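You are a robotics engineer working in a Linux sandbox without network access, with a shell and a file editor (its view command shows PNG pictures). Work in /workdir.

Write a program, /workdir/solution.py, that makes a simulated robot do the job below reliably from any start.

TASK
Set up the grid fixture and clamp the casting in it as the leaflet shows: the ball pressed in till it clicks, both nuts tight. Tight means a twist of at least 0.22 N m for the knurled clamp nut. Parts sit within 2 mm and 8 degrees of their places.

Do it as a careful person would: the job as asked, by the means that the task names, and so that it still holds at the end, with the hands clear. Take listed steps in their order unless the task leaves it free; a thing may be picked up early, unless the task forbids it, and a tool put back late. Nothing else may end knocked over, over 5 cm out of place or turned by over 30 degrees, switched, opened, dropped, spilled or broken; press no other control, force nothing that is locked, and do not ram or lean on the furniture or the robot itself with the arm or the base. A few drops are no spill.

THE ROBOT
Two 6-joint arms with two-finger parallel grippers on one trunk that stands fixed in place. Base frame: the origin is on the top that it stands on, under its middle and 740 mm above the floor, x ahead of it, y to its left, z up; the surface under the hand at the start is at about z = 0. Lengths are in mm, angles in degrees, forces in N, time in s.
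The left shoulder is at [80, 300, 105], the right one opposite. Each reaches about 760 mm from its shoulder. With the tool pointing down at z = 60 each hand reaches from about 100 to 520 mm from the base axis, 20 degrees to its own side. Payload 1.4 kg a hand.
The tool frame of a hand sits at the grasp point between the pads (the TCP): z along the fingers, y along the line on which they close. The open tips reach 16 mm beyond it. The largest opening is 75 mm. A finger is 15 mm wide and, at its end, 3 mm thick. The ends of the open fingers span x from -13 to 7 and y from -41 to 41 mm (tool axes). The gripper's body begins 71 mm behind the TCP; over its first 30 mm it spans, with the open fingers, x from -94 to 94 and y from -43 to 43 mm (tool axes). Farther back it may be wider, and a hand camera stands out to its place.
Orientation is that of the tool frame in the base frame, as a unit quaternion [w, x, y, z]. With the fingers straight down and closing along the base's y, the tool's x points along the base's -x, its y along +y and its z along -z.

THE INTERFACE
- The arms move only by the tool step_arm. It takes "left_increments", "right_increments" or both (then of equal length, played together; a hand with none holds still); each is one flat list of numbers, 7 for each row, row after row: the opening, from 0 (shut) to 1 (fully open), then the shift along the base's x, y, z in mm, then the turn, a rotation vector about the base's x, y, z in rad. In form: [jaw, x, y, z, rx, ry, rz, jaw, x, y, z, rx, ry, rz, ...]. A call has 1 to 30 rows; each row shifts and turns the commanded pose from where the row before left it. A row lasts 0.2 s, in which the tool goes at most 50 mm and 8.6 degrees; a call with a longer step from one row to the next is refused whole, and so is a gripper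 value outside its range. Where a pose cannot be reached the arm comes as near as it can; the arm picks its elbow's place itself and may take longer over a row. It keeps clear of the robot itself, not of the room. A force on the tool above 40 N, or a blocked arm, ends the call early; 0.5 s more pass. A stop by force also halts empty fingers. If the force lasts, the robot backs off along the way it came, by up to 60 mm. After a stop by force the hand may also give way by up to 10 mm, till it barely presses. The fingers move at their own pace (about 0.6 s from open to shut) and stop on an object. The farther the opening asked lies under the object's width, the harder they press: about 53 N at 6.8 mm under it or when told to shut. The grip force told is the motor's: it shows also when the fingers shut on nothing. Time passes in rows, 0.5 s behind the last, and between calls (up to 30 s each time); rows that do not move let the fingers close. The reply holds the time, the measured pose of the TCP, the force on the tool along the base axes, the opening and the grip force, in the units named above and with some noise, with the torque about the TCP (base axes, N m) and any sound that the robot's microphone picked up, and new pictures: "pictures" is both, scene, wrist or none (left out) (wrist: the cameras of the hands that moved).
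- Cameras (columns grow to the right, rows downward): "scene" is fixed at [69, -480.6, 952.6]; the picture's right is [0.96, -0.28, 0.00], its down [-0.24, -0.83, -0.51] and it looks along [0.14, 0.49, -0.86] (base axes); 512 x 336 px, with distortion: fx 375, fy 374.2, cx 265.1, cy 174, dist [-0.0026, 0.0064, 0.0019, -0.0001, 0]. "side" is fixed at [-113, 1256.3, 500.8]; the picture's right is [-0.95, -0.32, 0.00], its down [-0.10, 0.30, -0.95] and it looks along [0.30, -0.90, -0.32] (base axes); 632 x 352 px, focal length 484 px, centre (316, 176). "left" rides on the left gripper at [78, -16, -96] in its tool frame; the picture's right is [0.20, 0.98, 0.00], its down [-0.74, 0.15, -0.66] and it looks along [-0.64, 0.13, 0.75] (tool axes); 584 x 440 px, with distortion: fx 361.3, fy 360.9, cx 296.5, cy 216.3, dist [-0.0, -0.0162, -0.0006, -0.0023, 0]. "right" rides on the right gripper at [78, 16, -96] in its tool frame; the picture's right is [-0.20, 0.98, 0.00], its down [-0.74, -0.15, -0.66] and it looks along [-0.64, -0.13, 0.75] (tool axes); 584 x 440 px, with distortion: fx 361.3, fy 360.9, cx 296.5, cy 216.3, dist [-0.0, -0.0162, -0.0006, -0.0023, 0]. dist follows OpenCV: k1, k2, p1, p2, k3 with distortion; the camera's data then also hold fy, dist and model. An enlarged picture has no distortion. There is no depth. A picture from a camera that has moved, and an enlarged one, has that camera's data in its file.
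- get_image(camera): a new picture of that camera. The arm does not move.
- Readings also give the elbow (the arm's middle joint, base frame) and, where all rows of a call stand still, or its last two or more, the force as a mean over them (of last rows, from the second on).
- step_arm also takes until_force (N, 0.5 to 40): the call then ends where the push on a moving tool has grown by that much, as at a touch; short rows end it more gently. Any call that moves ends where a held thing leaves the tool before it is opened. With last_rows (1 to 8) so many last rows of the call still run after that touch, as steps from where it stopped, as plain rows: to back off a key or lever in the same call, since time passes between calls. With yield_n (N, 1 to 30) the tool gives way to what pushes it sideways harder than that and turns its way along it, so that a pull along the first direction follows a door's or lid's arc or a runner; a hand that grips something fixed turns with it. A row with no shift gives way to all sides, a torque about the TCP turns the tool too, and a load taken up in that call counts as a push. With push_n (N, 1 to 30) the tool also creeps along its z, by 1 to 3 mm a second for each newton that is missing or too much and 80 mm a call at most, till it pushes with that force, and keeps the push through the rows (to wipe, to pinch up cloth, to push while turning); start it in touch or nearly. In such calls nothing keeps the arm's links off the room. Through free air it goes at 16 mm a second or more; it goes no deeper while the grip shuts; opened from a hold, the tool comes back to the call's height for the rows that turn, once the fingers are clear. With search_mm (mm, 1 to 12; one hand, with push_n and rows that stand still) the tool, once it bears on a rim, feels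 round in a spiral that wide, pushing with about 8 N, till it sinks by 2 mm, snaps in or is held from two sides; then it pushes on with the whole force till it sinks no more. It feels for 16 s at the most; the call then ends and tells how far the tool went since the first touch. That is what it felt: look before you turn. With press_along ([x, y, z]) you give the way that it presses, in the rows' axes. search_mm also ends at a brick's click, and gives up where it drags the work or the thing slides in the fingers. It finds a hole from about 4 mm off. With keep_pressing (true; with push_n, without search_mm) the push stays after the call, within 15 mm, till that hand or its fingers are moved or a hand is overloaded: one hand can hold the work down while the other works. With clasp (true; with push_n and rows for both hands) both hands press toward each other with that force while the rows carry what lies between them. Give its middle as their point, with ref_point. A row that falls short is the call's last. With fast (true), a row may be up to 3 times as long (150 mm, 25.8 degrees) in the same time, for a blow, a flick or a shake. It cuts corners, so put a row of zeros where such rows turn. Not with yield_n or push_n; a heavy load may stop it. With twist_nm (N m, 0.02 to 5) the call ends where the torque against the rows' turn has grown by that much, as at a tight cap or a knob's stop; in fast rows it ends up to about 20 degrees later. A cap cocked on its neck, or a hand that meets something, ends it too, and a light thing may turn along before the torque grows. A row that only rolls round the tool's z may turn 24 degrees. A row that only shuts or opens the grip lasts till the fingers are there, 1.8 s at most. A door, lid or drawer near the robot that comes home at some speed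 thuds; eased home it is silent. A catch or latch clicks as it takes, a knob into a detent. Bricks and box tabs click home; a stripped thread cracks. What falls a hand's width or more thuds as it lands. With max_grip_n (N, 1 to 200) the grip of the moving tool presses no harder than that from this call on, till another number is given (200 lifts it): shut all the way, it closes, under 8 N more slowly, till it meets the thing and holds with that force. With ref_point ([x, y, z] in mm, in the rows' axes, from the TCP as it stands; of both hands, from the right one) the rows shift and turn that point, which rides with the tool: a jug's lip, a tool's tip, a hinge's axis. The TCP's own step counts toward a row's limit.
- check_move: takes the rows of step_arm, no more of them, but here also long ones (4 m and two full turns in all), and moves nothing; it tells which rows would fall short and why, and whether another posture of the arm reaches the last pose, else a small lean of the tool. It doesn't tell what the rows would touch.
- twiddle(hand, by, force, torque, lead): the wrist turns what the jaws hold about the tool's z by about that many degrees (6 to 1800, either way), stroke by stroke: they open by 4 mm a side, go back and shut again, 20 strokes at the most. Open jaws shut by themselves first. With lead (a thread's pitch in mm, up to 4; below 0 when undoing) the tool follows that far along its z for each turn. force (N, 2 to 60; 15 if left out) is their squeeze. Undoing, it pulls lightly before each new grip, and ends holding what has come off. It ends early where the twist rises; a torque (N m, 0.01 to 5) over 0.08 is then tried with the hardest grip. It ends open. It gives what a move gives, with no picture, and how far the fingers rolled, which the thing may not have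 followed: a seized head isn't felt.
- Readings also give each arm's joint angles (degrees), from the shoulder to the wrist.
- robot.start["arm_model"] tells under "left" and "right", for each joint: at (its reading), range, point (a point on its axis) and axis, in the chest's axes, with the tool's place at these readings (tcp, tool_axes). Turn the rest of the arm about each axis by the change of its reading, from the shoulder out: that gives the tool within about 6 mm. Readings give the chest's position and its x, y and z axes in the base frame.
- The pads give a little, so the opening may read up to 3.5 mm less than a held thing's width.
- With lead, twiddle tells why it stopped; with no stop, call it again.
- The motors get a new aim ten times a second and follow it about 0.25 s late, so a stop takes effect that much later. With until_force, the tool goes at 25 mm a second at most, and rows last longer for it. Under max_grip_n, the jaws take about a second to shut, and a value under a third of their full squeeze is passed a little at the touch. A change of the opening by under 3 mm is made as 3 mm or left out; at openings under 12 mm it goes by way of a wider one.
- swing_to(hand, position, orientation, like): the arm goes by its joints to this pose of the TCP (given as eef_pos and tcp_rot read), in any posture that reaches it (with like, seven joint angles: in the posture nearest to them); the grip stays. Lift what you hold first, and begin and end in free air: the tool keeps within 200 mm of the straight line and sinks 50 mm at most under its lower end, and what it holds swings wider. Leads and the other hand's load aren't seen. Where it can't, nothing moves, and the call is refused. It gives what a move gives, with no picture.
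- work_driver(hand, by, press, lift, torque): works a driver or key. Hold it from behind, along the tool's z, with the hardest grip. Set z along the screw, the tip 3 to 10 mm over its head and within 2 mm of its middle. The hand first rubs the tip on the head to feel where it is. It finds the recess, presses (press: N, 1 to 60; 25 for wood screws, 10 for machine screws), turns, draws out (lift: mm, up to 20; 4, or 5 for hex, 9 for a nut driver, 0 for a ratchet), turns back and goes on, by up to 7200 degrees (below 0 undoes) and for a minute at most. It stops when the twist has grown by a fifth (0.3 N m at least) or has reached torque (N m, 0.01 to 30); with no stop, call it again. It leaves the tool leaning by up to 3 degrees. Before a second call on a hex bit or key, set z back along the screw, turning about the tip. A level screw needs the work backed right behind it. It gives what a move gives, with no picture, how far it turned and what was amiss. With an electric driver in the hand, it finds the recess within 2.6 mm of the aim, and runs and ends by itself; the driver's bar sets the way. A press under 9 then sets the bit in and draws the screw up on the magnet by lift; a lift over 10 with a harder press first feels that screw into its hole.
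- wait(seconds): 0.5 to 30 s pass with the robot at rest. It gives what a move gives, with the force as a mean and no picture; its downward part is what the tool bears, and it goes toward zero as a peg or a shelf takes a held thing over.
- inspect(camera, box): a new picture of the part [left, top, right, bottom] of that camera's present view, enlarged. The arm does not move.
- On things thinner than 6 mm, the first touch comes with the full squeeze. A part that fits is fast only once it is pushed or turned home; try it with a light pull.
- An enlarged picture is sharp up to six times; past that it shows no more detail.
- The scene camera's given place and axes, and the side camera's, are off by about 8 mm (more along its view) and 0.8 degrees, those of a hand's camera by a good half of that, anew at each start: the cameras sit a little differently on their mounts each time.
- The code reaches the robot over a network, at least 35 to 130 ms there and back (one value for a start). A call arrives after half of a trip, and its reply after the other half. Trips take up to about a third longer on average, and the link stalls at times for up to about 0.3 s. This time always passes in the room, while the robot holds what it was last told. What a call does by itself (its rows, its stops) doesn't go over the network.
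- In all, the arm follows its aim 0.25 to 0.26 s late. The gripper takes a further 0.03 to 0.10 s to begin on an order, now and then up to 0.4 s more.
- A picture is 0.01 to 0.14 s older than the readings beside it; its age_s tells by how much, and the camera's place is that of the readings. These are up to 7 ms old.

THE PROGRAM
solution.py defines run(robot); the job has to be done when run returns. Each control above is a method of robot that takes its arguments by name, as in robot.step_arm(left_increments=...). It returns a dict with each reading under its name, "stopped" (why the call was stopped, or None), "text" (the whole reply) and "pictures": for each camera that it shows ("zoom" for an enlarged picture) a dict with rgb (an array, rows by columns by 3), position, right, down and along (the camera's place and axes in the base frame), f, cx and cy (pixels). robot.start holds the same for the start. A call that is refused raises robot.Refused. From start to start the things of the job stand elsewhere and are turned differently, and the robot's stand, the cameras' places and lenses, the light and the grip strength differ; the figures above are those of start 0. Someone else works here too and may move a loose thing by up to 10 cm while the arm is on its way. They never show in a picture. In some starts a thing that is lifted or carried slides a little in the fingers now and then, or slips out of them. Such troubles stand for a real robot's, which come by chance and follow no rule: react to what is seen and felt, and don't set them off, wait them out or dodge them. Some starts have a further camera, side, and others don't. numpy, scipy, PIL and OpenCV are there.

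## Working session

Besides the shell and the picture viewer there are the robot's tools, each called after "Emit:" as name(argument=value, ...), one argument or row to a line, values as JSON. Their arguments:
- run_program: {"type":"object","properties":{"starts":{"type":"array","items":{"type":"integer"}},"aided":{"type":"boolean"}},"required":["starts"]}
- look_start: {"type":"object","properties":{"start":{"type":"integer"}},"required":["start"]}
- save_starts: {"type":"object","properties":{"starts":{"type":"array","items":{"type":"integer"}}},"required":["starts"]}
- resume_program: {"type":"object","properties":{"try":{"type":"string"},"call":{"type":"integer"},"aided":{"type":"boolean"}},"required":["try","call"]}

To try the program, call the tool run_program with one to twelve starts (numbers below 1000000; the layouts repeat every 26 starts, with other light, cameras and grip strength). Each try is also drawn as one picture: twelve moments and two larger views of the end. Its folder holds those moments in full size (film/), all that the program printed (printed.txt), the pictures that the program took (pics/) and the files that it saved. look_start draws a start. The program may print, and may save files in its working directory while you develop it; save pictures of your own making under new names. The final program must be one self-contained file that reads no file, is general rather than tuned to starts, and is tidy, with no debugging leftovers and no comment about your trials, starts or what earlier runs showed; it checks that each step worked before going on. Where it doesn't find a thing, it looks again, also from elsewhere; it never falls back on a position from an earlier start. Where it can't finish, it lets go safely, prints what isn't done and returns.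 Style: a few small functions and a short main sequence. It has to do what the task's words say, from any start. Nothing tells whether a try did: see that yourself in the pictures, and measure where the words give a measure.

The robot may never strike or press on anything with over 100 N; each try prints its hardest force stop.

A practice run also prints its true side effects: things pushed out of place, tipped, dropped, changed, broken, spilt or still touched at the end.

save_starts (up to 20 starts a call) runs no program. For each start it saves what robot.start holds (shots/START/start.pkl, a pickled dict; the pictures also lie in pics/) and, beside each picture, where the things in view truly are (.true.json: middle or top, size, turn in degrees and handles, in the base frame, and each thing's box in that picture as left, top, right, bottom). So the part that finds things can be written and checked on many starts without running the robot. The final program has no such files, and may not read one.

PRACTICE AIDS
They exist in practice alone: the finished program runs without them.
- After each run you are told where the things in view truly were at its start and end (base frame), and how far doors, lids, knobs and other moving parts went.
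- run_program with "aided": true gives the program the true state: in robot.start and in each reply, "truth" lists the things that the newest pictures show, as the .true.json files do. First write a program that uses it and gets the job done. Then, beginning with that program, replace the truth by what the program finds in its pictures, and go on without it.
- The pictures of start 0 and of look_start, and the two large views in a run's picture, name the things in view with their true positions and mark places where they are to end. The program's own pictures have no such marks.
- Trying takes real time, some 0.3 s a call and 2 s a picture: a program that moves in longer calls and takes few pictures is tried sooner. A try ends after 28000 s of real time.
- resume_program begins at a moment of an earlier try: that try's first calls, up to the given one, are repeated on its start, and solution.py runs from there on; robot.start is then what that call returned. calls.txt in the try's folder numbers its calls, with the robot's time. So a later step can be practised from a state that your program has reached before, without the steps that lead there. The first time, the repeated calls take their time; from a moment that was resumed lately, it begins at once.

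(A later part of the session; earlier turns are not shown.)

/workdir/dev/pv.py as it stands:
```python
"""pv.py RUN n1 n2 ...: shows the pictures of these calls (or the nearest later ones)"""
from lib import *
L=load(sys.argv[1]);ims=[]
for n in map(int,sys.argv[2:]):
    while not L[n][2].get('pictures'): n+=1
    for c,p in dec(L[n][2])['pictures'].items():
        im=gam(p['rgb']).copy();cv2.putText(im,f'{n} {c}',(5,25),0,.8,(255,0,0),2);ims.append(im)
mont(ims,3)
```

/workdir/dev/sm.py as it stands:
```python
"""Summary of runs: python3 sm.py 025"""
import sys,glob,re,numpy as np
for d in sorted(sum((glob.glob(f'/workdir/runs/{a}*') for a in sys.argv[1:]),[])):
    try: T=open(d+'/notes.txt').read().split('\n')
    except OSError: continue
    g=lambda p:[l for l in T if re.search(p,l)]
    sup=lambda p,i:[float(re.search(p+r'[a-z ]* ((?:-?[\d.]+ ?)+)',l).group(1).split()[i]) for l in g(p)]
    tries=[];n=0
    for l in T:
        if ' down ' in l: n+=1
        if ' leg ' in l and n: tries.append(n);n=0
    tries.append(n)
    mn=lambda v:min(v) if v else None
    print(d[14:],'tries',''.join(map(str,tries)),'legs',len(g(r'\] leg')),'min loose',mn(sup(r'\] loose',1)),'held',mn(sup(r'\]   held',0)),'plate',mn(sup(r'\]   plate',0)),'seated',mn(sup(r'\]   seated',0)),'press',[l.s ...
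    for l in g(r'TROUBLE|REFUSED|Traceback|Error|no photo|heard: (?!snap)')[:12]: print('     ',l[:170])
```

Emit:
run_program(
  starts=[16,17,42,43,27,29,31,32,33,37,39,41],
)

```text
start 16: the program ran to its end; ended at 2015 s after 905 calls; force stops 0; side effects: none; picture: runs/032_start16/film.png
truly, at the start (base frame, mm): yellow rest pad middle [246.0, -192.0, 14.0], turned -107.0 degrees; yellow rest pad middle [399.0, 40.0, 14.0], turned -18.0 degrees; yellow rest pad middle [398.0, -314.0, 14.0], turned -118.0 degrees; blue locating pin middle [331.0, 89.0, 21.0], turned -88.0 degrees; blue locating pin middle [71.0, -84.0, 21.0], turned 74.0 degrees; red heel post middle [418.0, 86.0, 22.0], turned -118.0 degrees; red heel post middle [262.0, 168.0, 22.0], turned -133.0 degrees; bearing cover casting middle [608.0, -284.0, 13.0], turned -53.0 degrees; black strap clamp middle [397.0, -432.0, 6.0], turned -136.0 degrees; black strap clamp middle [640.0, -480.0, 6.0], turned -57.0 degrees; green tooling ball middle [545.0, -60.0, 9.0], turned 156.0 degrees; knurled clamp nut middle [481.0, -319.0, 10.0], turned -44.0 degrees; knurled clamp nut middle [531.0, -448.0, 10.0], turned -152.0 degrees; locator block middle [191.0, 64.0, 9.0], turned -45.0 degrees; fixture leaflet middle [675.0, 17.0, 133.0], turned -47.0 degrees
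truly, at the end (base frame, mm): yellow rest pad middle [371.0, -88.0, 22.0], turned -160.0 degrees; yellow rest pad middle [456.0, -173.0, 22.0], turned 137.0 degrees; yellow rest pad middle [392.0, -152.0, 22.0], turned -91.0 degrees; blue locating pin middle [414.0, -88.0, 29.0], turned -110.0 degrees; blue locating pin middle [456.0, -131.0, 29.0], turned 21.0 degrees; red heel post middle [329.0, -46.0, 30.0], turned -131.0 degrees; red heel post middle [498.0, -216.0, 30.0], turned 115.0 degrees; bearing cover casting middle [414.0, -130.0, 49.0], turned -46.0 degrees; black strap clamp middle [480.0, -197.0, 49.0], turned 135.0 degrees; black strap clamp middle [348.0, -65.0, 49.0], turned -44.0 degrees; green tooling ball middle [435.0, -237.0, 32.0], turned -105.0 degrees; knurled clamp nut middle [350.0, -67.0, 65.0], turned -14.0 degrees; knurled clamp nut middle [477.0, -194.0, 65.0], turned -173.0 degrees
The fixture is set up and the casting is clamped.
calls 905 real 2359 cpu 201

start 17: the program ran to its end; ended at 1604 s after 559 calls; force stops 0; side effects: none; picture: runs/032_start17/film.png
truly, at the start (base frame, mm): yellow rest pad middle [405.0, 152.0, 14.0], turned -11.0 degrees; yellow rest pad middle [157.0, -174.0, 14.0], turned -119.0 degrees; yellow rest pad middle [429.0, -38.0, 14.0], turned -80.0 degrees; blue locating pin middle [213.0, -132.0, 21.0], turned 180.0 degrees; blue locating pin middle [543.0, 15.0, 21.0], turned 9.0 degrees; red heel post middle [504.0, -31.0, 22.0], turned 1.0 degrees; red heel post middle [138.0, -33.0, 22.0], turned 17.0 degrees; bearing cover casting middle [442.0, -525.0, 13.0], turned 106.0 degrees; black strap clamp middle [153.0, -596.0, 6.0], turned -9.0 degrees;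 black strap clamp middle [431.0, -665.0, 6.0], turned -28.0 degrees; green tooling ball middle [479.0, 35.0, 9.0], turned -131.0 degrees; knurled clamp nut middle [341.0, -457.0, 10.0], turned 99.0 degrees; knurled clamp nut middle [497.0, -251.0, 10.0], turned 168.0 degrees; locator block middle [330.0, 60.0, 9.0], turned -90.0 degrees; fixture leaflet middle [671.0, -348.0, 133.0], turned -91.0 degrees
truly, at the end (base frame, mm): yellow rest pad middle [246.0, -75.0, 14.0], turned -95.0 degrees; yellow rest pad middle [320.0, -235.0, 22.0], turned -139.0 degrees; yellow rest pad middle [350.0, -175.0, 22.0], turned 159.0 degrees; blue locating pin middle [213.0, -132.0, 21.0], turned 180.0 degrees; blue locating pin middle [543.0, 15.0, 21.0], turned 9.0 degrees; red heel post middle [504.0, -31.0, 22.0], turned 1.0 degrees; red heel post middle [138.0, -33.0, 22.0], turned 17.0 degrees; bearing cover casting middle [442.0, -525.0, 13.0], turned 106.0 degrees; black strap clamp middle [153.0, -596.0, 6.0], turned -9.0 degrees; black strap clamp middle [431.0, -665.0, 6.0], turned -28.0 degrees; green tooling ball middle [479.0, 35.0, 9.0], turned -131.0 degrees; knurled clamp nut middle [341.0, -457.0, 10.0], turned 99.0 degrees; knurled clamp nut middle [497.0, -251.0, 10.0], turned 168.0 degrees; washer board middle [275.0, 767.0, 8.0], turned -90.0 degrees
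Stopped: the right arm: stopped in row 4 (right hand): the held thing left the tool; the commanded pose is now the measured one. Not done: rest pad, locating pin, heel post, tooling ball, casting, strap clamp, clamp nut
calls 559 real 2161 cpu 369

start 42: the program ran to its end; ended at 1849 s after 853 calls; force stops 0; side effects: none; picture: runs/032_start42/film.png
truly, at the start (base frame, mm): yellow rest pad middle [246.0, -192.0, 14.0], turned -107.0 degrees; yellow rest pad middle [399.0, 40.0, 14.0], turned -18.0 degrees; yellow rest pad middle [398.0, -314.0, 14.0], turned -118.0 degrees; blue locating pin middle [331.0, 89.0, 21.0], turned -88.0 degrees; blue locating pin middle [71.0, -84.0, 21.0], turned 74.0 degrees; red heel post middle [418.0, 86.0, 22.0], turned -118.0 degrees; red heel post middle [262.0, 168.0, 22.0], turned -133.0 degrees; bearing cover casting middle [608.0, -284.0, 13.0], turned -53.0 degrees; black strap clamp middle [397.0, -432.0, 6.0], turned -136.0 degrees; black strap clamp middle [640.0, -480.0, 6.0], turned -57.0 degrees; green tooling ball middle [545.0, -60.0, 9.0], turned 156.0 degrees; knurled clamp nut middle [481.0, -319.0, 10.0], turned -44.0 degrees; knurled clamp nut middle [531.0, -448.0, 10.0], turned -152.0 degrees; locator block middle [191.0, 64.0, 9.0], turned -45.0 degrees; fixture leaflet middle [675.0, 17.0, 133.0], turned -47.0 degrees
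truly, at the end (base frame, mm): yellow rest pad middle [371.0, -88.0, 22.0], turned -160.0 degrees; yellow rest pad middle [456.0, -173.0, 22.0], turned -112.0 degrees; yellow rest pad middle [392.0, -152.0, 22.0], turned -91.0 degrees; blue locating pin middle [414.0, -88.0, 29.0], turned -111.0 degrees; blue locating pin middle [456.0, -131.0, 29.0], turned 17.0 degrees; red heel post middle [329.0, -46.0, 30.0], turned -121.0 degrees; red heel post middle [498.0, -216.0, 30.0], turned -102.0 degrees; bearing cover casting middle [413.0, -130.0, 49.0], turned -46.0 degrees; black strap clamp middle [479.0, -197.0, 49.0], turned 135.0 degrees; black strap clamp middle [348.0, -65.0, 49.0], turned -45.0 degrees; green tooling ball middle [435.0, -237.0, 32.0], turned -104.0 degrees; knurled clamp nut middle [350.0, -67.0, 65.0], turned -78.0 degrees; knurled clamp nut middle [477.0, -194.0, 65.0], turned -170.0 degrees
The fixture is set up and the casting is clamped.
calls 853 real 2213 cpu 175

start 43: the program ran to its end; ended at 1708 s after 749 calls; force stops 0; side effects: none; picture: runs/032_start43/film.png
truly, at the start (base frame, mm): yellow rest pad middle [405.0, 152.0, 14.0], turned -11.0 degrees; yellow rest pad middle [157.0, -174.0, 14.0], turned -119.0 degrees; yellow rest pad middle [429.0, -38.0, 14.0], turned -80.0 degrees; blue locating pin middle [213.0, -132.0, 21.0], turned 180.0 degrees; red heel post middle [504.0, -31.0, 22.0], turned 1.0 degrees; red heel post middle [138.0, -33.0, 22.0], turned 17.0 degrees; bearing cover casting middle [442.0, -525.0, 13.0], turned 106.0 degrees; black strap clamp middle [153.0, -596.0, 6.0], turned -9.0 degrees; black strap clamp middle [431.0, -665.0, 6.0], turned -28.0 degrees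; knurled clamp nut middle [341.0, -457.0, 10.0], turned 99.0 degrees; knurled clamp nut middle [497.0, -251.0, 10.0], turned 168.0 degrees; locator block middle [330.0, 60.0, 9.0], turned -90.0 degrees; fixture leaflet middle [671.0, -348.0, 133.0], turned -91.0 degrees; planet gear middle [365.0, 702.0, 12.0], turned -90.0 degrees
truly, at the end (base frame, mm): yellow rest pad middle [350.0, -175.0, 22.0], turned -101.0 degrees; yellow rest pad middle [320.0, -235.0, 22.0], turned -138.0 degrees; yellow rest pad middle [350.0, -295.0, 22.0], turned -43.0 degrees; blue locating pin middle [380.0, -265.0, 29.0], turned 140.0 degrees; red heel post middle [350.0, -355.0, 30.0], turned 142.0 degrees; bearing cover casting middle [350.0, -236.0, 49.0], turned -90.0 degrees; black strap clamp middle [350.0, -329.0, 49.0], turned 90.0 degrees; black strap clamp middle [350.0, -141.0, 49.0], turned -90.0 degrees; green tooling ball middle [290.0, -325.0, 32.0], turned -99.0 degrees; knurled clamp nut middle [350.0, -145.0, 65.0], turned 125.0 degrees; knurled clamp nut middle [350.0, -325.0, 65.0], turned 110.0 degrees; planet gear middle [365.0, 702.0, 12.0], turned -90.0 degrees; washer board middle [275.0, 767.0, 8.0], turned -90.0 degrees; planet gear middle [365.0, 777.0, 12.0], turned -90.0 degrees
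The fixture is set up and the casting is clamped.
calls 749 real 2115 cpu 157

start 27: the program ran to its end; ended at 2070 s after 1067 calls; force stops 0; side effects: none; picture: runs/032_start27/film.png
truly, at the start (base frame, mm): yellow rest pad middle [471.0, 132.0, 14.0], turned -147.0 degrees; yellow rest pad middle [447.0, 271.0, 11.0], turned -112.0 degrees; yellow rest pad middle [232.0, 205.0, 14.0], turned 47.0 degrees; blue locating pin middle [328.0, 427.0, 21.0], turned -89.0 degrees; blue locating pin middle [215.0, 325.0, 21.0], turned 108.0 degrees; red heel post middle [236.0, 137.0, 22.0], turned -90.0 degrees; red heel post middle [422.0, 225.0, 22.0], turned 171.0 degrees; bearing cover casting middle [419.0, -295.0, 13.0], turned 133.0 degrees; black strap clamp middle [146.0, -206.0, 6.0], turned -61.0 degrees; black strap clamp middle [184.0, 53.0, 6.0], turned 42.0 degrees; green tooling ball middle [331.0, 143.0, 9.0], turned -156.0 degrees; knurled clamp nut middle [162.0, -281.0, 10.0], turned -103.0 degrees; knurled clamp nut middle [336.0, -461.0, 10.0], turned -135.0 degrees; locator block middle [330.0, 260.0, 9.0], turned -90.0 degrees; fixture leaflet middle [604.0, 80.0, 133.0], turned -91.0 degrees
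truly, at the end (base frame, mm): yellow rest pad middle [350.0, 25.0, 22.0], turned -116.0 degrees; yellow rest pad middle [350.0, -95.0, 22.0], turned -101.0 degrees; yellow rest pad middle [320.0, -35.0, 22.0], turned 28.0 degrees; blue locating pin middle [380.0, -5.0, 29.0], turned -161.0 degrees; blue locating pin middle [380.0, -65.0, 29.0], turned 10.0 degrees; red heel post middle [350.0, 85.0, 30.0], turned 11.0 degrees; red heel post middle [350.0, -155.0, 30.0], turned 93.0 degrees; bearing cover casting middle [350.0, -35.0, 49.0], turned -90.0 degrees; black strap clamp middle [350.0, 59.0, 49.0], turned -89.0 degrees; black strap clamp middle [349.0, -129.0, 49.0], turned 90.0 degrees; green tooling ball middle [290.0, -125.0, 32.0], turned -77.0 degrees; knurled clamp nut middle [350.0, 55.0, 65.0], turned -161.0 degrees; knurled clamp nut middle [350.0, -125.0, 65.0], turned -112.0 degrees; locator block middle [330.0, 260.0, 9.0], turned -90.0 degrees
The fixture is set up and the casting is clamped.
calls 1067 real 2423 cpu 215

start 29: the program ran to its end; ended at 1878 s after 810 calls; force stops 0; side effects: none; picture: runs/032_start29/film.png
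truly, at the start (base frame, mm): yellow rest pad middle [472.0, 233.0, 14.0], turned -140.0 degrees; yellow rest pad middle [185.0, 307.0, 14.0], turned 146.0 degrees; yellow rest pad middle [485.0, 170.0, 14.0], turned 110.0 degrees; blue locating pin middle [377.0, -221.0, 21.0], turned 149.0 degrees; blue locating pin middle [161.0, 109.0, 21.0], turned 82.0 degrees; red heel post middle [116.0, -28.0, 22.0], turned -171.0 degrees; red heel post middle [234.0, -12.0, 22.0], turned 41.0 degrees; bearing cover casting middle [339.0, -402.0, 13.0], turned -174.0 degrees; black strap clamp middle [302.0, -245.0, 6.0], turned 56.0 degrees; black strap clamp middle [119.0, -116.0, 6.0], turned 101.0 degrees; green tooling ball middle [428.0, 137.0, 9.0], turned 51.0 degrees; knurled clamp nut middle [517.0, -98.0, 10.0], turned 88.0 degrees; knurled clamp nut middle [230.0, -369.0, 10.0], turned -79.0 degrees; locator block middle [330.0, 260.0, 9.0], turned -90.0 degrees; fixture leaflet middle [669.0, -50.0, 133.0], turned -86.0 degrees
truly, at the end (base frame, mm): yellow rest pad middle [320.0, -35.0, 22.0], turned 179.0 degrees; yellow rest pad middle [350.0, 25.0, 22.0], turned 34.0 degrees; yellow rest pad middle [350.0, -95.0, 22.0], turned 35.0 degrees; blue locating pin middle [380.0, -5.0, 29.0], turned -151.0 degrees; red heel post middle [350.0, -155.0, 30.0], turned 47.0 degrees; red heel post middle [350.0, 85.0, 30.0], turned -162.0 degrees; bearing cover casting middle [350.0, -35.0, 49.0], turned -90.0 degrees; black strap clamp middle [349.0, -129.0, 49.0], turned 90.0 degrees; black strap clamp middle [350.0, 59.0, 49.0], turned -90.0 degrees; green tooling ball middle [290.0, -125.0, 32.0], turned -179.0 degrees; knurled clamp nut middle [350.0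, 55.0, 65.0], turned 81.0 degrees; knurled clamp nut middle [350.0, -125.0, 65.0], turned -40.0 degrees; locator block middle [330.0, 260.0, 9.0], turned -90.0 degrees
The fixture is set up and the casting is clamped.
calls 810 real 2258 cpu 186

start 31: the program ran to its end; ended at 1900 s after 823 calls; force stops 0; side effects: none; picture: runs/032_start31/film.png
truly, at the start (base frame, mm): yellow rest pad middle [463.0, 328.0, 14.0], turned -111.0 degrees; yellow rest pad middle [260.0, 368.0, 14.0], turned -136.0 degrees; yellow rest pad middle [231.0, 169.0, 14.0], turned -97.0 degrees; blue locating pin middle [290.0, 153.0, 21.0], turned 146.0 degrees; blue locating pin middle [209.0, 86.0, 21.0], turned -6.0 degrees; red heel post middle [441.0, 182.0, 22.0], turned -159.0 degrees; red heel post middle [298.0, 423.0, 22.0], turned 173.0 degrees; bearing cover casting middle [453.0, -356.0, 13.0], turned -67.0 degrees; black strap clamp middle [244.0, -339.0, 6.0], turned 38.0 degrees; black strap clamp middle [136.0, -33.0, 6.0], turned -51.0 degrees; green tooling ball middle [507.0, 26.0, 9.0], turned 65.0 degrees; knurled clamp nut middle [99.0, -129.0, 10.0], turned 128.0 degrees; knurled clamp nut middle [179.0, -421.0, 10.0], turned 36.0 degrees; locator block middle [349.0, 284.0, 9.0], turned -95.0 degrees; fixture leaflet middle [656.0, -37.0, 133.0], turned -93.0 degrees
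truly, at the end (base frame, mm): yellow rest pad middle [350.0, 25.0, 22.0], turned 178.0 degrees; yellow rest pad middle [350.0, -95.0, 22.0], turned 169.0 degrees; yellow rest pad middle [320.0, -35.0, 22.0], turned -108.0 degrees; blue locating pin middle [380.0, -65.0, 29.0], turned 123.0 degrees; blue locating pin middle [380.0, -5.0, 29.0], turned -37.0 degrees; red heel post middle [350.0, -155.0, 30.0], turned 129.0 degrees; red heel post middle [350.0, 85.0, 30.0], turned -148.0 degrees; bearing cover casting middle [350.0, -35.0, 49.0], turned -90.0 degrees; black strap clamp middle [349.0, -129.0, 49.0], turned 90.0 degrees; black strap clamp middle [350.0, 59.0, 49.0], turned -90.0 degrees; green tooling ball middle [290.0, -125.0, 32.0], turned 55.0 degrees; knurled clamp nut middle [350.0, -125.0, 65.0], turned 49.0 degrees; knurled clamp nut middle [350.0, 55.0, 65.0], turned 130.0 degrees; locator block middle [349.0, 284.0, 9.0], turned -95.0 degrees
The fixture is set up and the casting is clamped.
calls 823 real 2304 cpu 198

start 32: the program ran to its end; ended at 1780 s after 771 calls; force stops 0; side effects: none; picture: runs/032_start32/film.png
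truly, at the start (base frame, mm): yellow rest pad middle [115.0, 25.0, 14.0], turned 105.0 degrees; yellow rest pad middle [210.0, 81.0, 14.0], turned 104.0 degrees; yellow rest pad middle [205.0, -70.0, 14.0], turned 7.0 degrees; blue locating pin middle [146.0, 80.0, 21.0], turned 37.0 degrees; blue locating pin middle [426.0, 121.0, 21.0], turned 119.0 degrees; red heel post middle [462.0, -11.0, 22.0], turned -168.0 degrees; red heel post middle [221.0, 238.0, 22.0], turned -98.0 degrees; bearing cover casting middle [197.0, -370.0, 13.0], turned -105.0 degrees; black strap clamp middle [106.0, -495.0, 6.0], turned -175.0 degrees; black strap clamp middle [209.0, -203.0, 6.0], turned -43.0 degrees; green tooling ball middle [330.0, 48.0, 9.0], turned 96.0 degrees; knurled clamp nut middle [404.0, -348.0, 10.0], turned 114.0 degrees; knurled clamp nut middle [387.0, -565.0, 10.0], turned 5.0 degrees; locator block middle [330.0, 160.0, 9.0], turned -90.0 degrees; fixture leaflet middle [622.0, -118.0, 133.0], turned -85.0 degrees
truly, at the end (base frame, mm): yellow rest pad middle [350.0, -195.0, 22.0], turned 94.0 degrees; yellow rest pad middle [350.0, -75.0, 22.0], turned 73.0 degrees; blue locating pin middle [380.0, -165.0, 29.0], turned -25.0 degrees; blue locating pin middle [380.0, -105.0, 29.0], turned 100.0 degrees; red heel post middle [350.0, -255.0, 30.0], turned 80.0 degrees; red heel post middle [350.0, -15.0, 30.0], turned -18.0 degrees; bearing cover casting middle [350.0, -136.0, 49.0], turned -90.0 degrees; black strap clamp middle [350.0, -229.0, 49.0], turned 90.0 degrees; black strap clamp middle [350.0, -41.0, 49.0], turned -89.0 degrees; green tooling ball middle [290.0, -225.0, 32.0], turned 64.0 degrees; knurled clamp nut middle [350.0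, -225.0, 65.0], turned 93.0 degrees; knurled clamp nut middle [350.0, -45.0, 65.0], turned 42.0 degrees; washer board middle [275.0, 867.0, 8.0], turned -90.0 degrees
The fixture is set up and the casting is clamped.
calls 771 real 2167 cpu 165

start 33: the program ran to its end; ended at 2169 s after 1067 calls; force stops 0; side effects: none; picture: runs/032_start33/film.png
truly, at the start (base frame, mm): yellow rest pad middle [469.0, 143.0, 14.0], turned 71.0 degrees; yellow rest pad middle [409.0, 134.0, 14.0], turned 24.0 degrees; yellow rest pad middle [319.0, 118.0, 14.0], turned -35.0 degrees; blue locating pin middle [141.0, 263.0, 21.0], turned 179.0 degrees; red heel post middle [300.0, 469.0, 22.0], turned -80.0 degrees; red heel post middle [236.0, 208.0, 22.0], turned 109.0 degrees; bearing cover casting middle [413.0, -330.0, 13.0], turned -46.0 degrees; black strap clamp middle [427.0, -213.0, 6.0], turned -164.0 degrees; black strap clamp middle [277.0, -392.0, 6.0], turned 148.0 degrees; green tooling ball middle [173.0, 71.0, 9.0], turned 159.0 degrees; knurled clamp nut middle [158.0, -285.0, 10.0], turned -110.0 degrees; knurled clamp nut middle [206.0, -130.0, 10.0], turned -50.0 degrees; locator block middle [330.0, 260.0, 9.0], turned -90.0 degrees; fixture leaflet middle [626.0, -63.0, 133.0], turned -88.0 degrees
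truly, at the end (base frame, mm): yellow rest pad middle [350.0, 25.0, 22.0], turned 71.0 degrees; yellow rest pad middle [320.0, -35.0, 22.0], turned 44.0 degrees; yellow rest pad middle [350.0, -95.0, 22.0], turned -35.0 degrees; blue locating pin middle [380.0, -5.0, 29.0], turned 2.0 degrees; blue locating pin middle [380.0, -65.0, 29.0], turned 9.0 degrees; red heel post middle [350.0, 85.0, 30.0], turned -60.0 degrees; red heel post middle [350.0, -155.0, 30.0], turned 128.0 degrees; bearing cover casting middle [350.0, -35.0, 49.0], turned -91.0 degrees; black strap clamp middle [350.0, -128.0, 49.0], turned 90.0 degrees; black strap clamp middle [350.0, 58.0, 49.0], turned -90.0 degrees; green tooling ball middle [290.0, -125.0, 32.0], turned -23.0 degrees; knurled clamp nut middle [350.0, 55.0, 65.0], turned -152.0 degrees; knurled clamp nut middle [350.0, -125.0, 65.0], turned -81.0 degrees; locator block middle [330.0, 260.0, 9.0], turned -90.0 degrees
The fixture is set up and the casting is clamped.
calls 1067 real 2471 cpu 241

start 37: the program ran to its end; ended at 2210 s after 943 calls; force stops 0; side effects: none; picture: runs/032_start37/film.png
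truly, at the start (base frame, mm): yellow rest pad middle [493.0, 54.0, 14.0], turned -49.0 degrees; yellow rest pad middle [244.0, 76.0, 14.0], turned 173.0 degrees; yellow rest pad middle [216.0, -123.0, 14.0], turned 137.0 degrees; blue locating pin middle [426.0, 231.0, 21.0], turned -156.0 degrees; blue locating pin middle [191.0, 37.0, 21.0], turned -135.0 degrees; red heel post middle [116.0, 147.0, 22.0], turned 31.0 degrees; red heel post middle [457.0, 123.0, 22.0], turned 140.0 degrees; bearing cover casting middle [415.0, -347.0, 13.0], turned 71.0 degrees; black strap clamp middle [294.0, -361.0, 6.0], turned -67.0 degrees; black strap clamp middle [251.0, -474.0, 6.0], turned 125.0 degrees; green tooling ball middle [134.0, 14.0, 9.0], turned 66.0 degrees; knurled clamp nut middle [341.0, -500.0, 10.0], turned 70.0 degrees; knurled clamp nut middle [503.0, -469.0, 10.0], turned 117.0 degrees; locator block middle [330.0, 210.0, 9.0], turned -90.0 degrees; fixture leaflet middle [656.0, -40.0, 133.0], turned -82.0 degrees
truly, at the end (base frame, mm): yellow rest pad middle [350.0, -145.0, 22.0], turned 79.0 degrees; yellow rest pad middle [350.0, -25.0, 22.0], turned 154.0 degrees; yellow rest pad middle [320.0, -85.0, 22.0], turned 126.0 degrees; blue locating pin middle [380.0, -55.0, 29.0], turned 164.0 degrees; blue locating pin middle [380.0, -115.0, 29.0], turned -176.0 degrees; red heel post middle [350.0, -205.0, 30.0], turned -31.0 degrees; red heel post middle [350.0, 35.0, 30.0], turned 119.0 degrees; bearing cover casting middle [350.0, -86.0, 49.0], turned -90.0 degrees; black strap clamp middle [349.0, -179.0, 49.0], turned 90.0 degrees; black strap clamp middle [350.0, 8.0, 49.0], turned -89.0 degrees; green tooling ball middle [290.0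, -175.0, 32.0], turned -89.0 degrees; knurled clamp nut middle [350.0, -175.0, 65.0], turned 26.0 degrees; knurled clamp nut middle [350.0, 5.0, 65.0], turned 159.0 degrees; locator block middle [330.0, 210.0, 9.0], turned -90.0 degrees
The fixture is set up and the casting is clamped.
calls 943 real 2636 cpu 377

start 39: the program ran to its end; ended at 1757 s after 775 calls; force stops 0; side effects: none; picture: runs/032_start39/film.png
truly, at the start (base frame, mm): yellow rest pad middle [212.0, 583.0, 14.0], turned 131.0 degrees; yellow rest pad middle [169.0, 219.0, 14.0], turned -115.0 degrees; yellow rest pad middle [479.0, 468.0, 14.0], turned 125.0 degrees; blue locating pin middle [567.0, 512.0, 21.0], turned 6.0 degrees; blue locating pin middle [236.0, 411.0, 21.0], turned 99.0 degrees; red heel post middle [501.0, 268.0, 22.0], turned 54.0 degrees; red heel post middle [441.0, 225.0, 22.0], turned 70.0 degrees; bearing cover casting middle [152.0, 101.0, 13.0], turned 150.0 degrees; black strap clamp middle [497.0, 151.0, 6.0], turned 49.0 degrees; black strap clamp middle [178.0, -48.0, 6.0], turned 31.0 degrees; green tooling ball middle [467.0, 386.0, 9.0], turned -83.0 degrees; knurled clamp nut middle [290.0, -185.0, 10.0], turned -63.0 degrees; knurled clamp nut middle [430.0, -115.0, 10.0], turned 136.0 degrees; locator block middle [330.0, 460.0, 9.0], turned -90.0 degrees
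truly, at the end (base frame, mm): yellow rest pad middle [320.0, 165.0, 22.0], turned 40.0 degrees; yellow rest pad middle [350.0, 225.0, 22.0], turned -176.0 degrees; yellow rest pad middle [350.0, 105.0, 22.0], turned -36.0 degrees; blue locating pin middle [380.0, 135.0, 29.0], turned -65.0 degrees; blue locating pin middle [380.0, 195.0, 29.0], turned 48.0 degrees; red heel post middle [350.0, 45.0, 30.0], turned -37.0 degrees; red heel post middle [350.0, 285.0, 30.0], turned 129.0 degrees; bearing cover casting middle [350.0, 165.0, 49.0], turned -90.0 degrees; black strap clamp middle [349.0, 72.0, 49.0], turned 90.0 degrees; black strap clamp middle [351.0, 259.0, 49.0], turned -90.0 degrees; green tooling ball middle [290.0, 75.0, 32.0], turned 125.0 degrees; knurled clamp nut middle [350.0, 75.0, 65.0], turned -81.0 degrees; knurled clamp nut middle [350.0, 255.0, 65.0], turned 99.0 degrees; locator block middle [330.0, 460.0, 9.0], turned -90.0 degrees
The fixture is set up and the casting is clamped.
calls 775 real 2057 cpu 146

start 41: the program ran to its end; ended at 1898 s after 829 calls; force stops 0; side effects: none; picture: runs/032_start41/film.png
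truly, at the start (base frame, mm): yellow rest pad middle [464.0, 449.0, 14.0], turned -11.0 degrees; yellow rest pad middle [65.0, 95.0, 14.0], turned 147.0 degrees; yellow rest pad middle [346.0, 193.0, 14.0], turned -175.0 degrees; blue locating pin middle [148.0, 159.0, 21.0], turned -126.0 degrees; blue locating pin middle [188.0, 153.0, 21.0], turned 150.0 degrees; red heel post middle [527.0, 162.0, 22.0], turned -58.0 degrees; red heel post middle [487.0, 210.0, 22.0], turned -140.0 degrees; bearing cover casting middle [508.0, -298.0, 13.0], turned -160.0 degrees; black strap clamp middle [203.0, -108.0, 6.0], turned -49.0 degrees; black strap clamp middle [515.0, 74.0, 6.0], turned 138.0 degrees; green tooling ball middle [225.0, 62.0, 9.0], turned 11.0 degrees; knurled clamp nut middle [281.0, -227.0, 10.0], turned 34.0 degrees; knurled clamp nut middle [267.0, -291.0, 10.0], turned 49.0 degrees; locator block middle [330.0, 310.0, 9.0], turned -90.0 degrees; fixture leaflet middle [674.0, 16.0, 133.0], turned -88.0 degrees
truly, at the end (base frame, mm): yellow rest pad middle [320.0, 15.0, 22.0], turned -102.0 degrees; yellow rest pad middle [350.0, 75.0, 22.0], turned 76.0 degrees; yellow rest pad middle [350.0, -45.0, 22.0], turned 166.0 degrees; blue locating pin middle [380.0, -15.0, 29.0], turned -156.0 degrees; blue locating pin middle [380.0, 45.0, 29.0], turned 149.0 degrees; red heel post middle [350.0, -105.0, 30.0], turned -128.0 degrees; red heel post middle [350.0, 135.0, 30.0], turned -50.0 degrees; bearing cover casting middle [350.0, 15.0, 49.0], turned -90.0 degrees; black strap clamp middle [350.0, 109.0, 49.0], turned -90.0 degrees; black strap clamp middle [349.0, -78.0, 49.0], turned 90.0 degrees; green tooling ball middle [290.0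, -75.0, 32.0], turned -118.0 degrees; knurled clamp nut middle [350.0, 105.0, 65.0], turned 24.0 degrees; knurled clamp nut middle [350.0, -75.0, 65.0], turned 53.0 degrees; locator block middle [330.0, 310.0, 9.0], turned -90.0 degrees
The fixture is set up and the casting is clamped.
calls 829 real 2293 cpu 179
```

```bash
cd /workdir; python3 dev/sm.py 032 | cut -c1-200; grep -v check_move runs/032_start17/notes.txt | sed -n '/stock/,$p' | grep -v "sweep\|  > step" | cut -c1-190 | tail -n +14 | head -120
```

```text
032_start16 tries 1161111111111 legs 17 min loose 0.55 held 0.4 plate 0.0 seated 0.16 press ['12.5'] stock 13
      [189 360] TROUBLE the fingers missed the rest pad
      [432 979] TROUBLE the right arm: stopped in row 12 (right hand): the held thing left the tool; the commanded pose is now the measured one
032_start17 tries 11194440 legs 15 min loose 0.04 held 0.66 plate 0.99 seated 0.8 press [] stock 14
      [203 0] TROUBLE the rest pad is no longer where it was
      [227 473] TROUBLE something is in the right hand's way
      [285 660] TROUBLE something is in the right hand's way
      [314 738] TROUBLE something is in the right hand's way
      [345 844] TROUBLE something is in the right hand's way
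      [431 1176] TROUBLE the rest pad did not go into its place
      [468 1298] TROUBLE something is in the right hand's way
      [505 1418] TROUBLE something is in the right hand's way
      [545 1556] TROUBLE something is in the right hand's way
      [555 1595] TROUBLE the right arm: stopped in row 4 (right hand): the held thing left the tool; the commanded pose is now the measured one
032_start27 tries 2111111111111 legs 18 min loose 0.63 held 0.54 plate 0.98 seated 0.7 press ['15.0'] stock 13
      [472 1071] TROUBLE the right arm: stopped in row 8 (right hand): the arm was blocked (arm near the robot's body); the commanded pose is now the measured one
032_start29 tries 1111111111111 legs 15 min loose 0.64 held 0.46 plate 0.98 seated 0.66 press ['15.0'] stock 13
032_start31 tries 1121111111111 legs 17 min loose 0.0 held 0.43 plate 0.86 seated 0.56 press ['15.0'] stock 13
      [407 919] TROUBLE the right arm: stopped in row 4 (right hand): the held thing left the tool; the commanded pose is now the measured one
      [471 0] TROUBLE the strap clamp is no longer where it was
032_start32 tries 1111121111111 legs 14 min loose 0.65 held 0.5 plate 0.97 seated 0.67 press ['17.5'] stock 13
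032_start33 tries 1111111161111 legs 26 min loose 0.0 held 0.49 plate 0.78 seated 0.69 press ['15.0'] stock 12
      [156 0] TROUBLE the rest pad is no longer where it was
      [284 590] TROUBLE the left arm: stopped in row 13 (left hand): the arm was blocked (arm near the robot's body); the commanded pose is now the measured one
      [320 632] TROUBLE the left arm: a pose was out of reach
      [335 642] TROUBLE the left arm: a pose was out of reach
      [355 652] TROUBLE the left arm: a pose was out of reach
      [372 664] TROUBLE the left arm: a pose was out of reach
      [389 675] TROUBLE the left arm: a pose was out of reach
      [426 702] TROUBLE the left arm: a pose was out of reach
      [882 1756] TROUBLE the right arm: a pose was out of reach
032_start37 tries 1111111111111 legs 21 min loose 0.63 held 0.57 plate 0.96 seated 0.68 press ['17.5'] stock 13
      [188 341] TROUBLE the left arm: stopped in row 4 (left hand): the held thing left the tool; the commanded pose is now the measured one
      [584 1383] TROUBLE the fingers missed the clamp nut
032_start39 tries 1111111111111 legs 14 min loose 0.01 held 0.49 plate 0.92 seated 0.6 press ['15.0'] stock 14
      [439 0] TROUBLE the clamp nut is no longer where it was
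032_start41 tries 1211111111111 legs 15 min loose 0.64 held 0.47 plate 0.9 seated 0.61 press ['17.5'] stock 13
      [174 0] REFUSED step_arm row 2 steps farther than a row can; nothing moved
      [183 331] TROUBLE the left arm refused: row 2 steps farther than a row can; nothing moved
032_start42 tries 1111111111111 legs 15 min loose 0.62 held 0.58 plate 0.87 seated 0.13 press ['15.0'] stock 12
      [268 528] TROUBLE the right arm: stopped in row 4 (right hand): the held thing left the tool; the commanded pose is now the measured one
032_start43 tries 1111111111111 legs 14 min loose 0.64 held 0.56 plate 0.87 seated 0.7 press ['17.5'] stock 13
   strap clamp 0.98 [ 418.59 -664.42    6.96] 1 
   strap clamp 0.87 [ 138.23 -596.77    7.19] 1
[152 0] leg rest pad 18.0 right from [ 147.41 -174.26   20.82] 1 tilt 10 to [ 310.74 -234.34   22.  ] 1 tilt 10 span 22
[157 0] loose rest pad 0.88 0.85 [-0.55 -0.4   1.07  0.    0.01 -0.  ]
[159 266]   at grip 40 [ 0.25 -1.13 -0.28 -0.13 -0.01 -0.06] [-0.1  0.3 -0.9]
[165 0]   held 0.88 194 [ 0.15 -0.59  0.23 -0.63  0.61 -0.16]
[166 0]   plate 1.0 944 [-1.15 -0.75  1.25  0.02  0.23 -0.07]
[168 286]   over [-0.35 -0.01  0.1  -0.09 -0.01  0.22]
[169 292]   down [ 0.65 -0.52  4.3   0.27  0.19 -0.14] [-1.8  0.3 -1.3]
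[170 295]   home [ 0.6  -0.48  0.22 -0.2   0.23 -0.18] [0.5 0.2 1.9]
[173 0]   plate 1.0 945 [-0.99 -0.29  1.46  0.04  0.04  0.05]
[174 0]   seated rest pad 0.8 197 [ 0.12  0.36 -0.86  0.37  0.25 -0.  ] [0.8  0.8  0.75 0.27]
[174 0] leg rest pad 19.0 right from [419.15 -36.82  20.6 ] 1 tilt 10 to [ 340.4  -174.18   22.  ] 1 tilt 10 span 22
[180 0] loose rest pad 0.7 0.87 [ 0.17 -0.38  3.02  0.01 -0.02  0.  ]
[181 321]   at grip 40 [ 0.36  0.67 -0.2  -0.02 -0.03  0.07] [-0.8  0.8  0.6]
[188 0]   held 0.92 267 [-0.85 -0.74 -0.12 -0.1   0.46  0.05]
[189 0]   plate 1.0 554 [-0.82 -1.27  0.66 -0.02 -0.08 -0.14]
[191 344]   over [-0.48 -0.01 -0.03 -0.06  0.08 -0.13]
[192 350]   down [0.71 0.26 4.79 0.16 0.09 0.01] [-1.4 -1.1 -0.4]
[193 353]   home [0.53 0.61 0.69 0.35 0.06 0.21] [0.  0.  0.5]
[196 0]   plate 1.0 374 [-0.44 -0.72  1.04 -0.1  -0.04 -0.02]
[197 0]   seated rest pad 0.89 178 [ 0.39  0.07  0.04 -0.2  -0.15  0.  ] [0.89 0.89 0.9  0.2 ]
[197 0] leg rest pad 199.0 right from [393.91 154.19  21.09] 1 tilt 30 to [ 341.07 -294.17   22.  ] 1 tilt 30 span 22
[203 0] loose rest pad 0 0.04 [-8.31  5.74 -0.01  0.    0.    0.  ]
[203 0] TROUBLE the rest pad is no longer where it was
[203 0] leg rest pad 187.0 right from [390.89 228.1   15.04] 0 tilt 47 to [ 341.07 -294.17   22.  ] 1 tilt 20 span 22
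[208 0] loose rest pad 0 0.87 [-2.29 -0.8   2.4  -3.55 -2.06 -3.93]
[209 425]   at grip 31 [ 3.88 -0.3  -0.3   0.45 -0.18 -0.15] [-3.7 -4.7 -0.5]
[215 0]   held 0.92 209 [ 0.59 -0.7  -0.   -0.67 -3.38 -0.37]
[216 0]   plate 1.0 525 [-1.59  0.24  1.35  0.02  0.09 -0.05]
[224 0]   held 0.86 195 [-0.01  0.06 -0.16 -0.41 -0.56 -0.2 ]
[227 473] TROUBLE something is in the right hand's way
[229 476] leg rest pad 197.0 right from [388.06 227.45  17.85] 0 tilt 49 to [ 341.07 -294.17   22.  ] 1 tilt 15 span 22
[234 0] loose rest pad 0 0.86 [-2.57 -3.46  1.15 29.47  0.61  0.  ]
[239 0] leg rest pad 239.0 left from [385.5  223.25  15.52] 0 tilt 8 to [189.72 -55.03  11.  ] 0 tilt 10 span 27.7
[244 0] loose rest pad 0.62 0.68 [-3.64  0.47 -5.49 -3.66 -0.05 -0.47]
[245 551]   at grip 46 [-2.29 -0.1   1.14 -0.05  0.11  0.07] [-4.1  0.6 -0.6]
[252 0]   held 0.74 225 [ 0.51 -0.19 -0.48 -0.33  2.65 -0.09]
[258 0] leg rest pad 209.0 right from [189.76 -62.03  11.  ] 0 tilt 51 to [ 341.07 -294.17   22.  ] 1 tilt 40 span 22
[264 0] loose rest pad 0 0.85 [-0.43 -1.22  0.4   0.55  0.    1.32]
[266 613]   at grip 33 [ 0.19  1.32  0.91  0.28 -0.41  0.39] [ 1.9 -0.2  0. ]
[272 0]   held 0.99 216 [-0.81 -1.06  2.62  0.36  5.99  0.33]
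[273 0]   plate 1.0 584 [-0.79 -0.39  2.01  0.13 -0.01 -0.12]
[282 0]   held 0.77 168 [-0.24  0.1  -0.52 -0.4  -2.34 -0.2 ]
[285 660] TROUBLE something is in the right hand's way
[286 0] leg rest pad 218.0 right from [189.49 -63.24  11.34] 0 tilt 51 to [ 341.07 -294.17   22.  ] 1 tilt 40 span 22
[291 0] loose rest pad 0 0.84 [ 2.17 -0.26  0.04  0.12 -0.    0.5 ]
[293 691]   at grip 34 [-1.75  0.77  0.17  0.08 -0.02  0.22] [-0.2 -1.4 -1.3]
[300 0]   held 1.0 215 [-0.17 -1.14  2.7   0.58  5.95  0.39]
[301 0]   plate 0.99 582 [-0.52  0.16  1.91  0.11 -0.   -0.24]
[311 0]   held 0.66 136 [ 0.61  0.14 -1.54  0.3  -0.88  0.24]
[314 738] TROUBLE something is in the right hand's way
[315 0] leg rest pad 223.0 right from [191.73 -63.5   11.36] 0 tilt 47 to [ 191.76 -415.02   14.  ] 1 tilt 45 span 22
[320 0] loose rest pad 0 0.86 [ -2.63   7.58  -1.25 -24.27  -0.8   -9.14]
[320 0] leg rest pad 187.0 right from [188.   -55.29  12.99] 0 tilt 32 to [ 341.07 -294.17   22.  ] 1 tilt 35 span 22
[325 0] loose rest pad 0.78 0.83 [ 0.99 -0.69 -0.16 -0.53 -0.69 -1.73]
[326 797]   at grip 40 [ 1.55  1.23  1.85  0.07 -0.38  0.1 ] [0.8 0.4 0.2]
[333 0]   held 0.97 212 [-1.34 -1.29  2.07  0.57  4.55  0.34]
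[334 0]   plate 1.0 538 [-0.77 -0.16  2.1   0.12 -0.2  -0.27]
[342 0]   held 0.89 199 [ 0.4   0.38 -1.39 -0.43 -1.79 -0.22]
[345 844] TROUBLE something is in the right hand's way
[345 844] leg rest pad 184.0 right from [188.76 -55.93  12.88] 0 tilt 31 to [ 341.07 -294.17   22.  ] 1 tilt 35 span 22
[350 0] loose rest pad 0.8 0.83 [0.43 2.61 0.1  0.1  0.61 1.39]
[351 875]   at grip 40 [-0.17 -0.1   0.68 -0.13 -0.39  0.06] [-0.4 -0.1 -0.1]
[358 0]   held 0.97 202 [-0.63 -1.26  1.58  0.62  3.36  0.28]
[359 0]   plate 1.0 536 [-0.69 -0.04  2.12  0.17 -0.15 -0.26]
[362 904]   over [-3.35 -1.37 -0.37  0.18  0.78  0.08]
[363 909]   down [-2.9   1.   11.99  0.3   0.7  -0.2 ] [-2.9 -2.7  2.4]
[364 913]   home [-2.43  1.21 11.37  1.44  0.74 -1.05] [-0.6 -3.6  4.7]
[365 919]   down [-2.76  1.63 11.75  0.42  0.81  0.05] [-3.9 -0.1  2.3]
[366 922]   home [-2.4   1.69 11.42  1.41  0.45 -0.96] [-0.6 -2.8  5.8]
[367 928]   down [-3.31  2.64 11.57  0.23  0.69  0.26] [-5.1 -0.7  2. ]
[368 932]   home [-2.53  2.17 11.4   1.54  0.75 -0.75] [-2.1 -3.4  4.3]
[369 938]   down [-4.26  0.94 11.42  0.44  0.92 -0.18] [-3.9 -1.2  2.9]
[370 942]   home [-3.8   1.05 11.46  1.25  0.87 -1.  ] [-5.2 -1.5  4.4]
[373 0]   held 0.98 212 [ 0.09 -0.23  0.17  0.73  0.85  0.59]
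[374 0]   plate 1.0 530 [-0.46  0.96  2.34  0.15 -0.23 -0.08]
[377 964]   over [-3.05  0.09 -0.06 -0.15  0.67  0.2 ]
[378 969]   down [-2.76  0.69 11.35  0.56  0.85  0.12] [-7.  -0.5  2.4]
[379 973]   home [-2.66  1.23 11.14  1.91  0.71 -1.13] [-6.7 -3.2  6.1]
[380 979]   down [-1.18  1.5  11.28  0.72  0.39 -0.21] [-4.4 -1.9  3.7]
[381 982]   home [-1.11  1.66 11.07  1.84  0.19 -1.11] [-4.9 -3.2  5.9]
[382 988]   down [-4.35  0.85 11.39  0.69  1.02  0.14] [-7.5 -1.5  2.7]
[383 992]   home [-4.06  1.01 11.07  1.72  0.76 -0.84] [-5.4 -5.2  5.7]
[384 998]   down [-2.63 -1.57 11.19  0.32  0.57 -0.06] [-4.7 -3.   4.1]
[385 1002]   home [-2.26 -0.61 11.18  1.43  0.43 -1.01] [-4. -4.  7.]
[388 0]   held 0.97 200 [ 0.03 -0.07  0.    0.27  0.16  0.22]
[389 0]   plate 1.0 527 [ 1.5   0.82  1.76  0.11 -0.61 -0.12]
[392 1024]   over [-4.05  0.64  0.08  0.25  0.99 -0.18]
[393 1029]   down [-4.09  1.31 11.69  0.68  1.13  0.05] [-9.6 -2.3  4.6]
[394 1033]   home [-3.79  1.35 11.28  1.91  0.94 -1.08] [-8.9 -4.3  6.7]
[395 1039]   down [-3.04  3.53 11.71  1.31  0.99  0.05] [-6.6 -1.1  5.4]
[396 1043]   home [-2.65  3.27 11.31  2.34  0.91 -1.04] [-6.5 -5.1  8. ]
[397 1048]   down [-6.66  1.1  11.97  0.65  1.85  0.17] [-5.7 -5.1  5.9]
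[398 1052]   home [-6.4   1.22 11.63  1.53  1.57 -0.82] [-10.7  -2.7   6.5]
[399 1058]   down [-2.33  1.31 11.81  0.88  0.58 -0.02] [-7.9 -3.4  4.4]
[400 1062]   home [-1.94  1.42 11.41  2.    0.43 -1.05] [-7.6 -5.5  7.8]
[401 1068]   down [-5.5   4.83 11.53  1.34  1.94  0.42] [-10.4  -1.7   3.6]
[402 1071]   home [-5.15  4.05 11.27  2.28  1.34 -0.8 ] [-9.1 -2.8  6.1]
[405 0]   held 0.98 202 [-0.01 -0.05  0.06  0.15  0.15  0.12]
[406 0]   plate 1.0 527 [ 2.    0.76  1.86  0.15 -0.79 -0.18]
[409 1093]   over [-4.01 -0.01  1.21  0.01  1.09  0.17]
[410 1099]   down [-4.09  1.2  11.79  1.06  0.8  -0.13] [-8.7 -5.3  7.3]
[411 1102]   home [-3.75  1.63 11.14  1.99  0.62 -1.21] [-10.2  -8.2   9.7]
[412 1108]   down [-5.24 -0.62 11.3   0.58  1.03 -0.28] [-13.   -4.2   6.5]
[413 1112]   home [-4.5  -0.16 11.32  1.53  0.76 -1.05] [-7.6 -7.8  9.8]
[414 1118]   down [-2.17  4.55 11.21  1.66  0.11 -0.27] [-10.3  -3.1   6.1]
[415 1122]   home [-1.32  4.16 11.14  2.52  0.01 -1.35] [-10.4  -3.9   9.3]
[416 1128]   down [-7.7   3.88 11.18  1.41  1.91  0.07] [-10.5  -3.8   6.3]
[417 1131]   home [-6.82  3.47 11.05  2.06  1.65 -0.84] [-9.6 -6.   9.5]
[418 1137]   down [-3.23  0.9  11.26  0.96  0.39 -0.38] [-10.7  -5.1   7.2]
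[419 1141]   home [-2.43  1.29 11.2   1.88  0.19 -1.45] [-8.7 -7.   9.7]
[420 1147]   down [-4.85  8.   11.07  2.2   1.35 -0.21] [-11.8  -0.2   4.6]
[421 1150]   home [-4.17  7.33 11.    3.1   0.92 -1.01] [-11.1  -3.7   7.7]
[428 0]   held 0.77 160 [-0.08  0.04 -0.43  0.16 -1.56  0.08]
[431 1176] TROUBLE the rest pad did not go into its place
[432 0] leg rest pad 193.0 right from [189.38 -53.35  12.97] 0 tilt 41 to [ 341.07 -294.17   22.  ] 1 tilt 25 span 22
[437 0] loose rest pad 0 0.77 [-0.31  0.18 -0.1   0.91  0.89  2.27]
[439 1207]   at grip 40 [-0.36 -0.56 -0.41 -0.08 -0.01 -0.07] [-0.3 -0.9 -0.6]
[446 0]   held 0.93 207 [ 0.23 -0.74  0.08 -0.45  1.51 -0.21]
```

```bash
cd /workdir; grep -A15 "stock" runs/032_start17/notes.txt | cut -c1-100;grep "furniture" runs/032_start17/notes.txt; cd dev; python3 pv.py 032_start17 202 208 215 216 358 359
```

```text
[151 0] stock 
   rest pad 0.73 [ 147.41 -174.26   20.82] 1 
   locating pin 0.83 [ 204.46 -131.75   20.97] 1 
   clamp nut 0.85 [ 333.52 -456.51   13.86] 1 
   clamp nut 0.95 [ 487.57 -249.45   13.64] 1 
   rest pad 0.85 [419.15 -36.82  20.6 ] 1 
   tooling ball 0.78 [470.21  37.35   8.48] 0 
   heel post 0.74 [494.65 -29.44  20.69] 1 
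   heel post 0.72 [127.91 -32.67  20.83] 1 
   rest pad 0.75 [393.91 154.19  21.09] 1 
   rest pad 0.52 [ 331.93 -282.57   35.7 ] 0 
   locating pin 0.86 [533.5   17.41  20.91] 1 
   casting 0.73 [ 434.65 -524.6    16.73] 1 
   strap clamp 0.98 [ 418.59 -664.42    6.96] 1 
   strap clamp 0.87 [ 138.23 -596.77    7.19] 1
[152 0]   > check_move None ['every row is in reach']
[151 0] furniture [(array([-297.,  -21.]), np.float64(0.0)), (array([114., 228.]), np.float64(0.0))]
```

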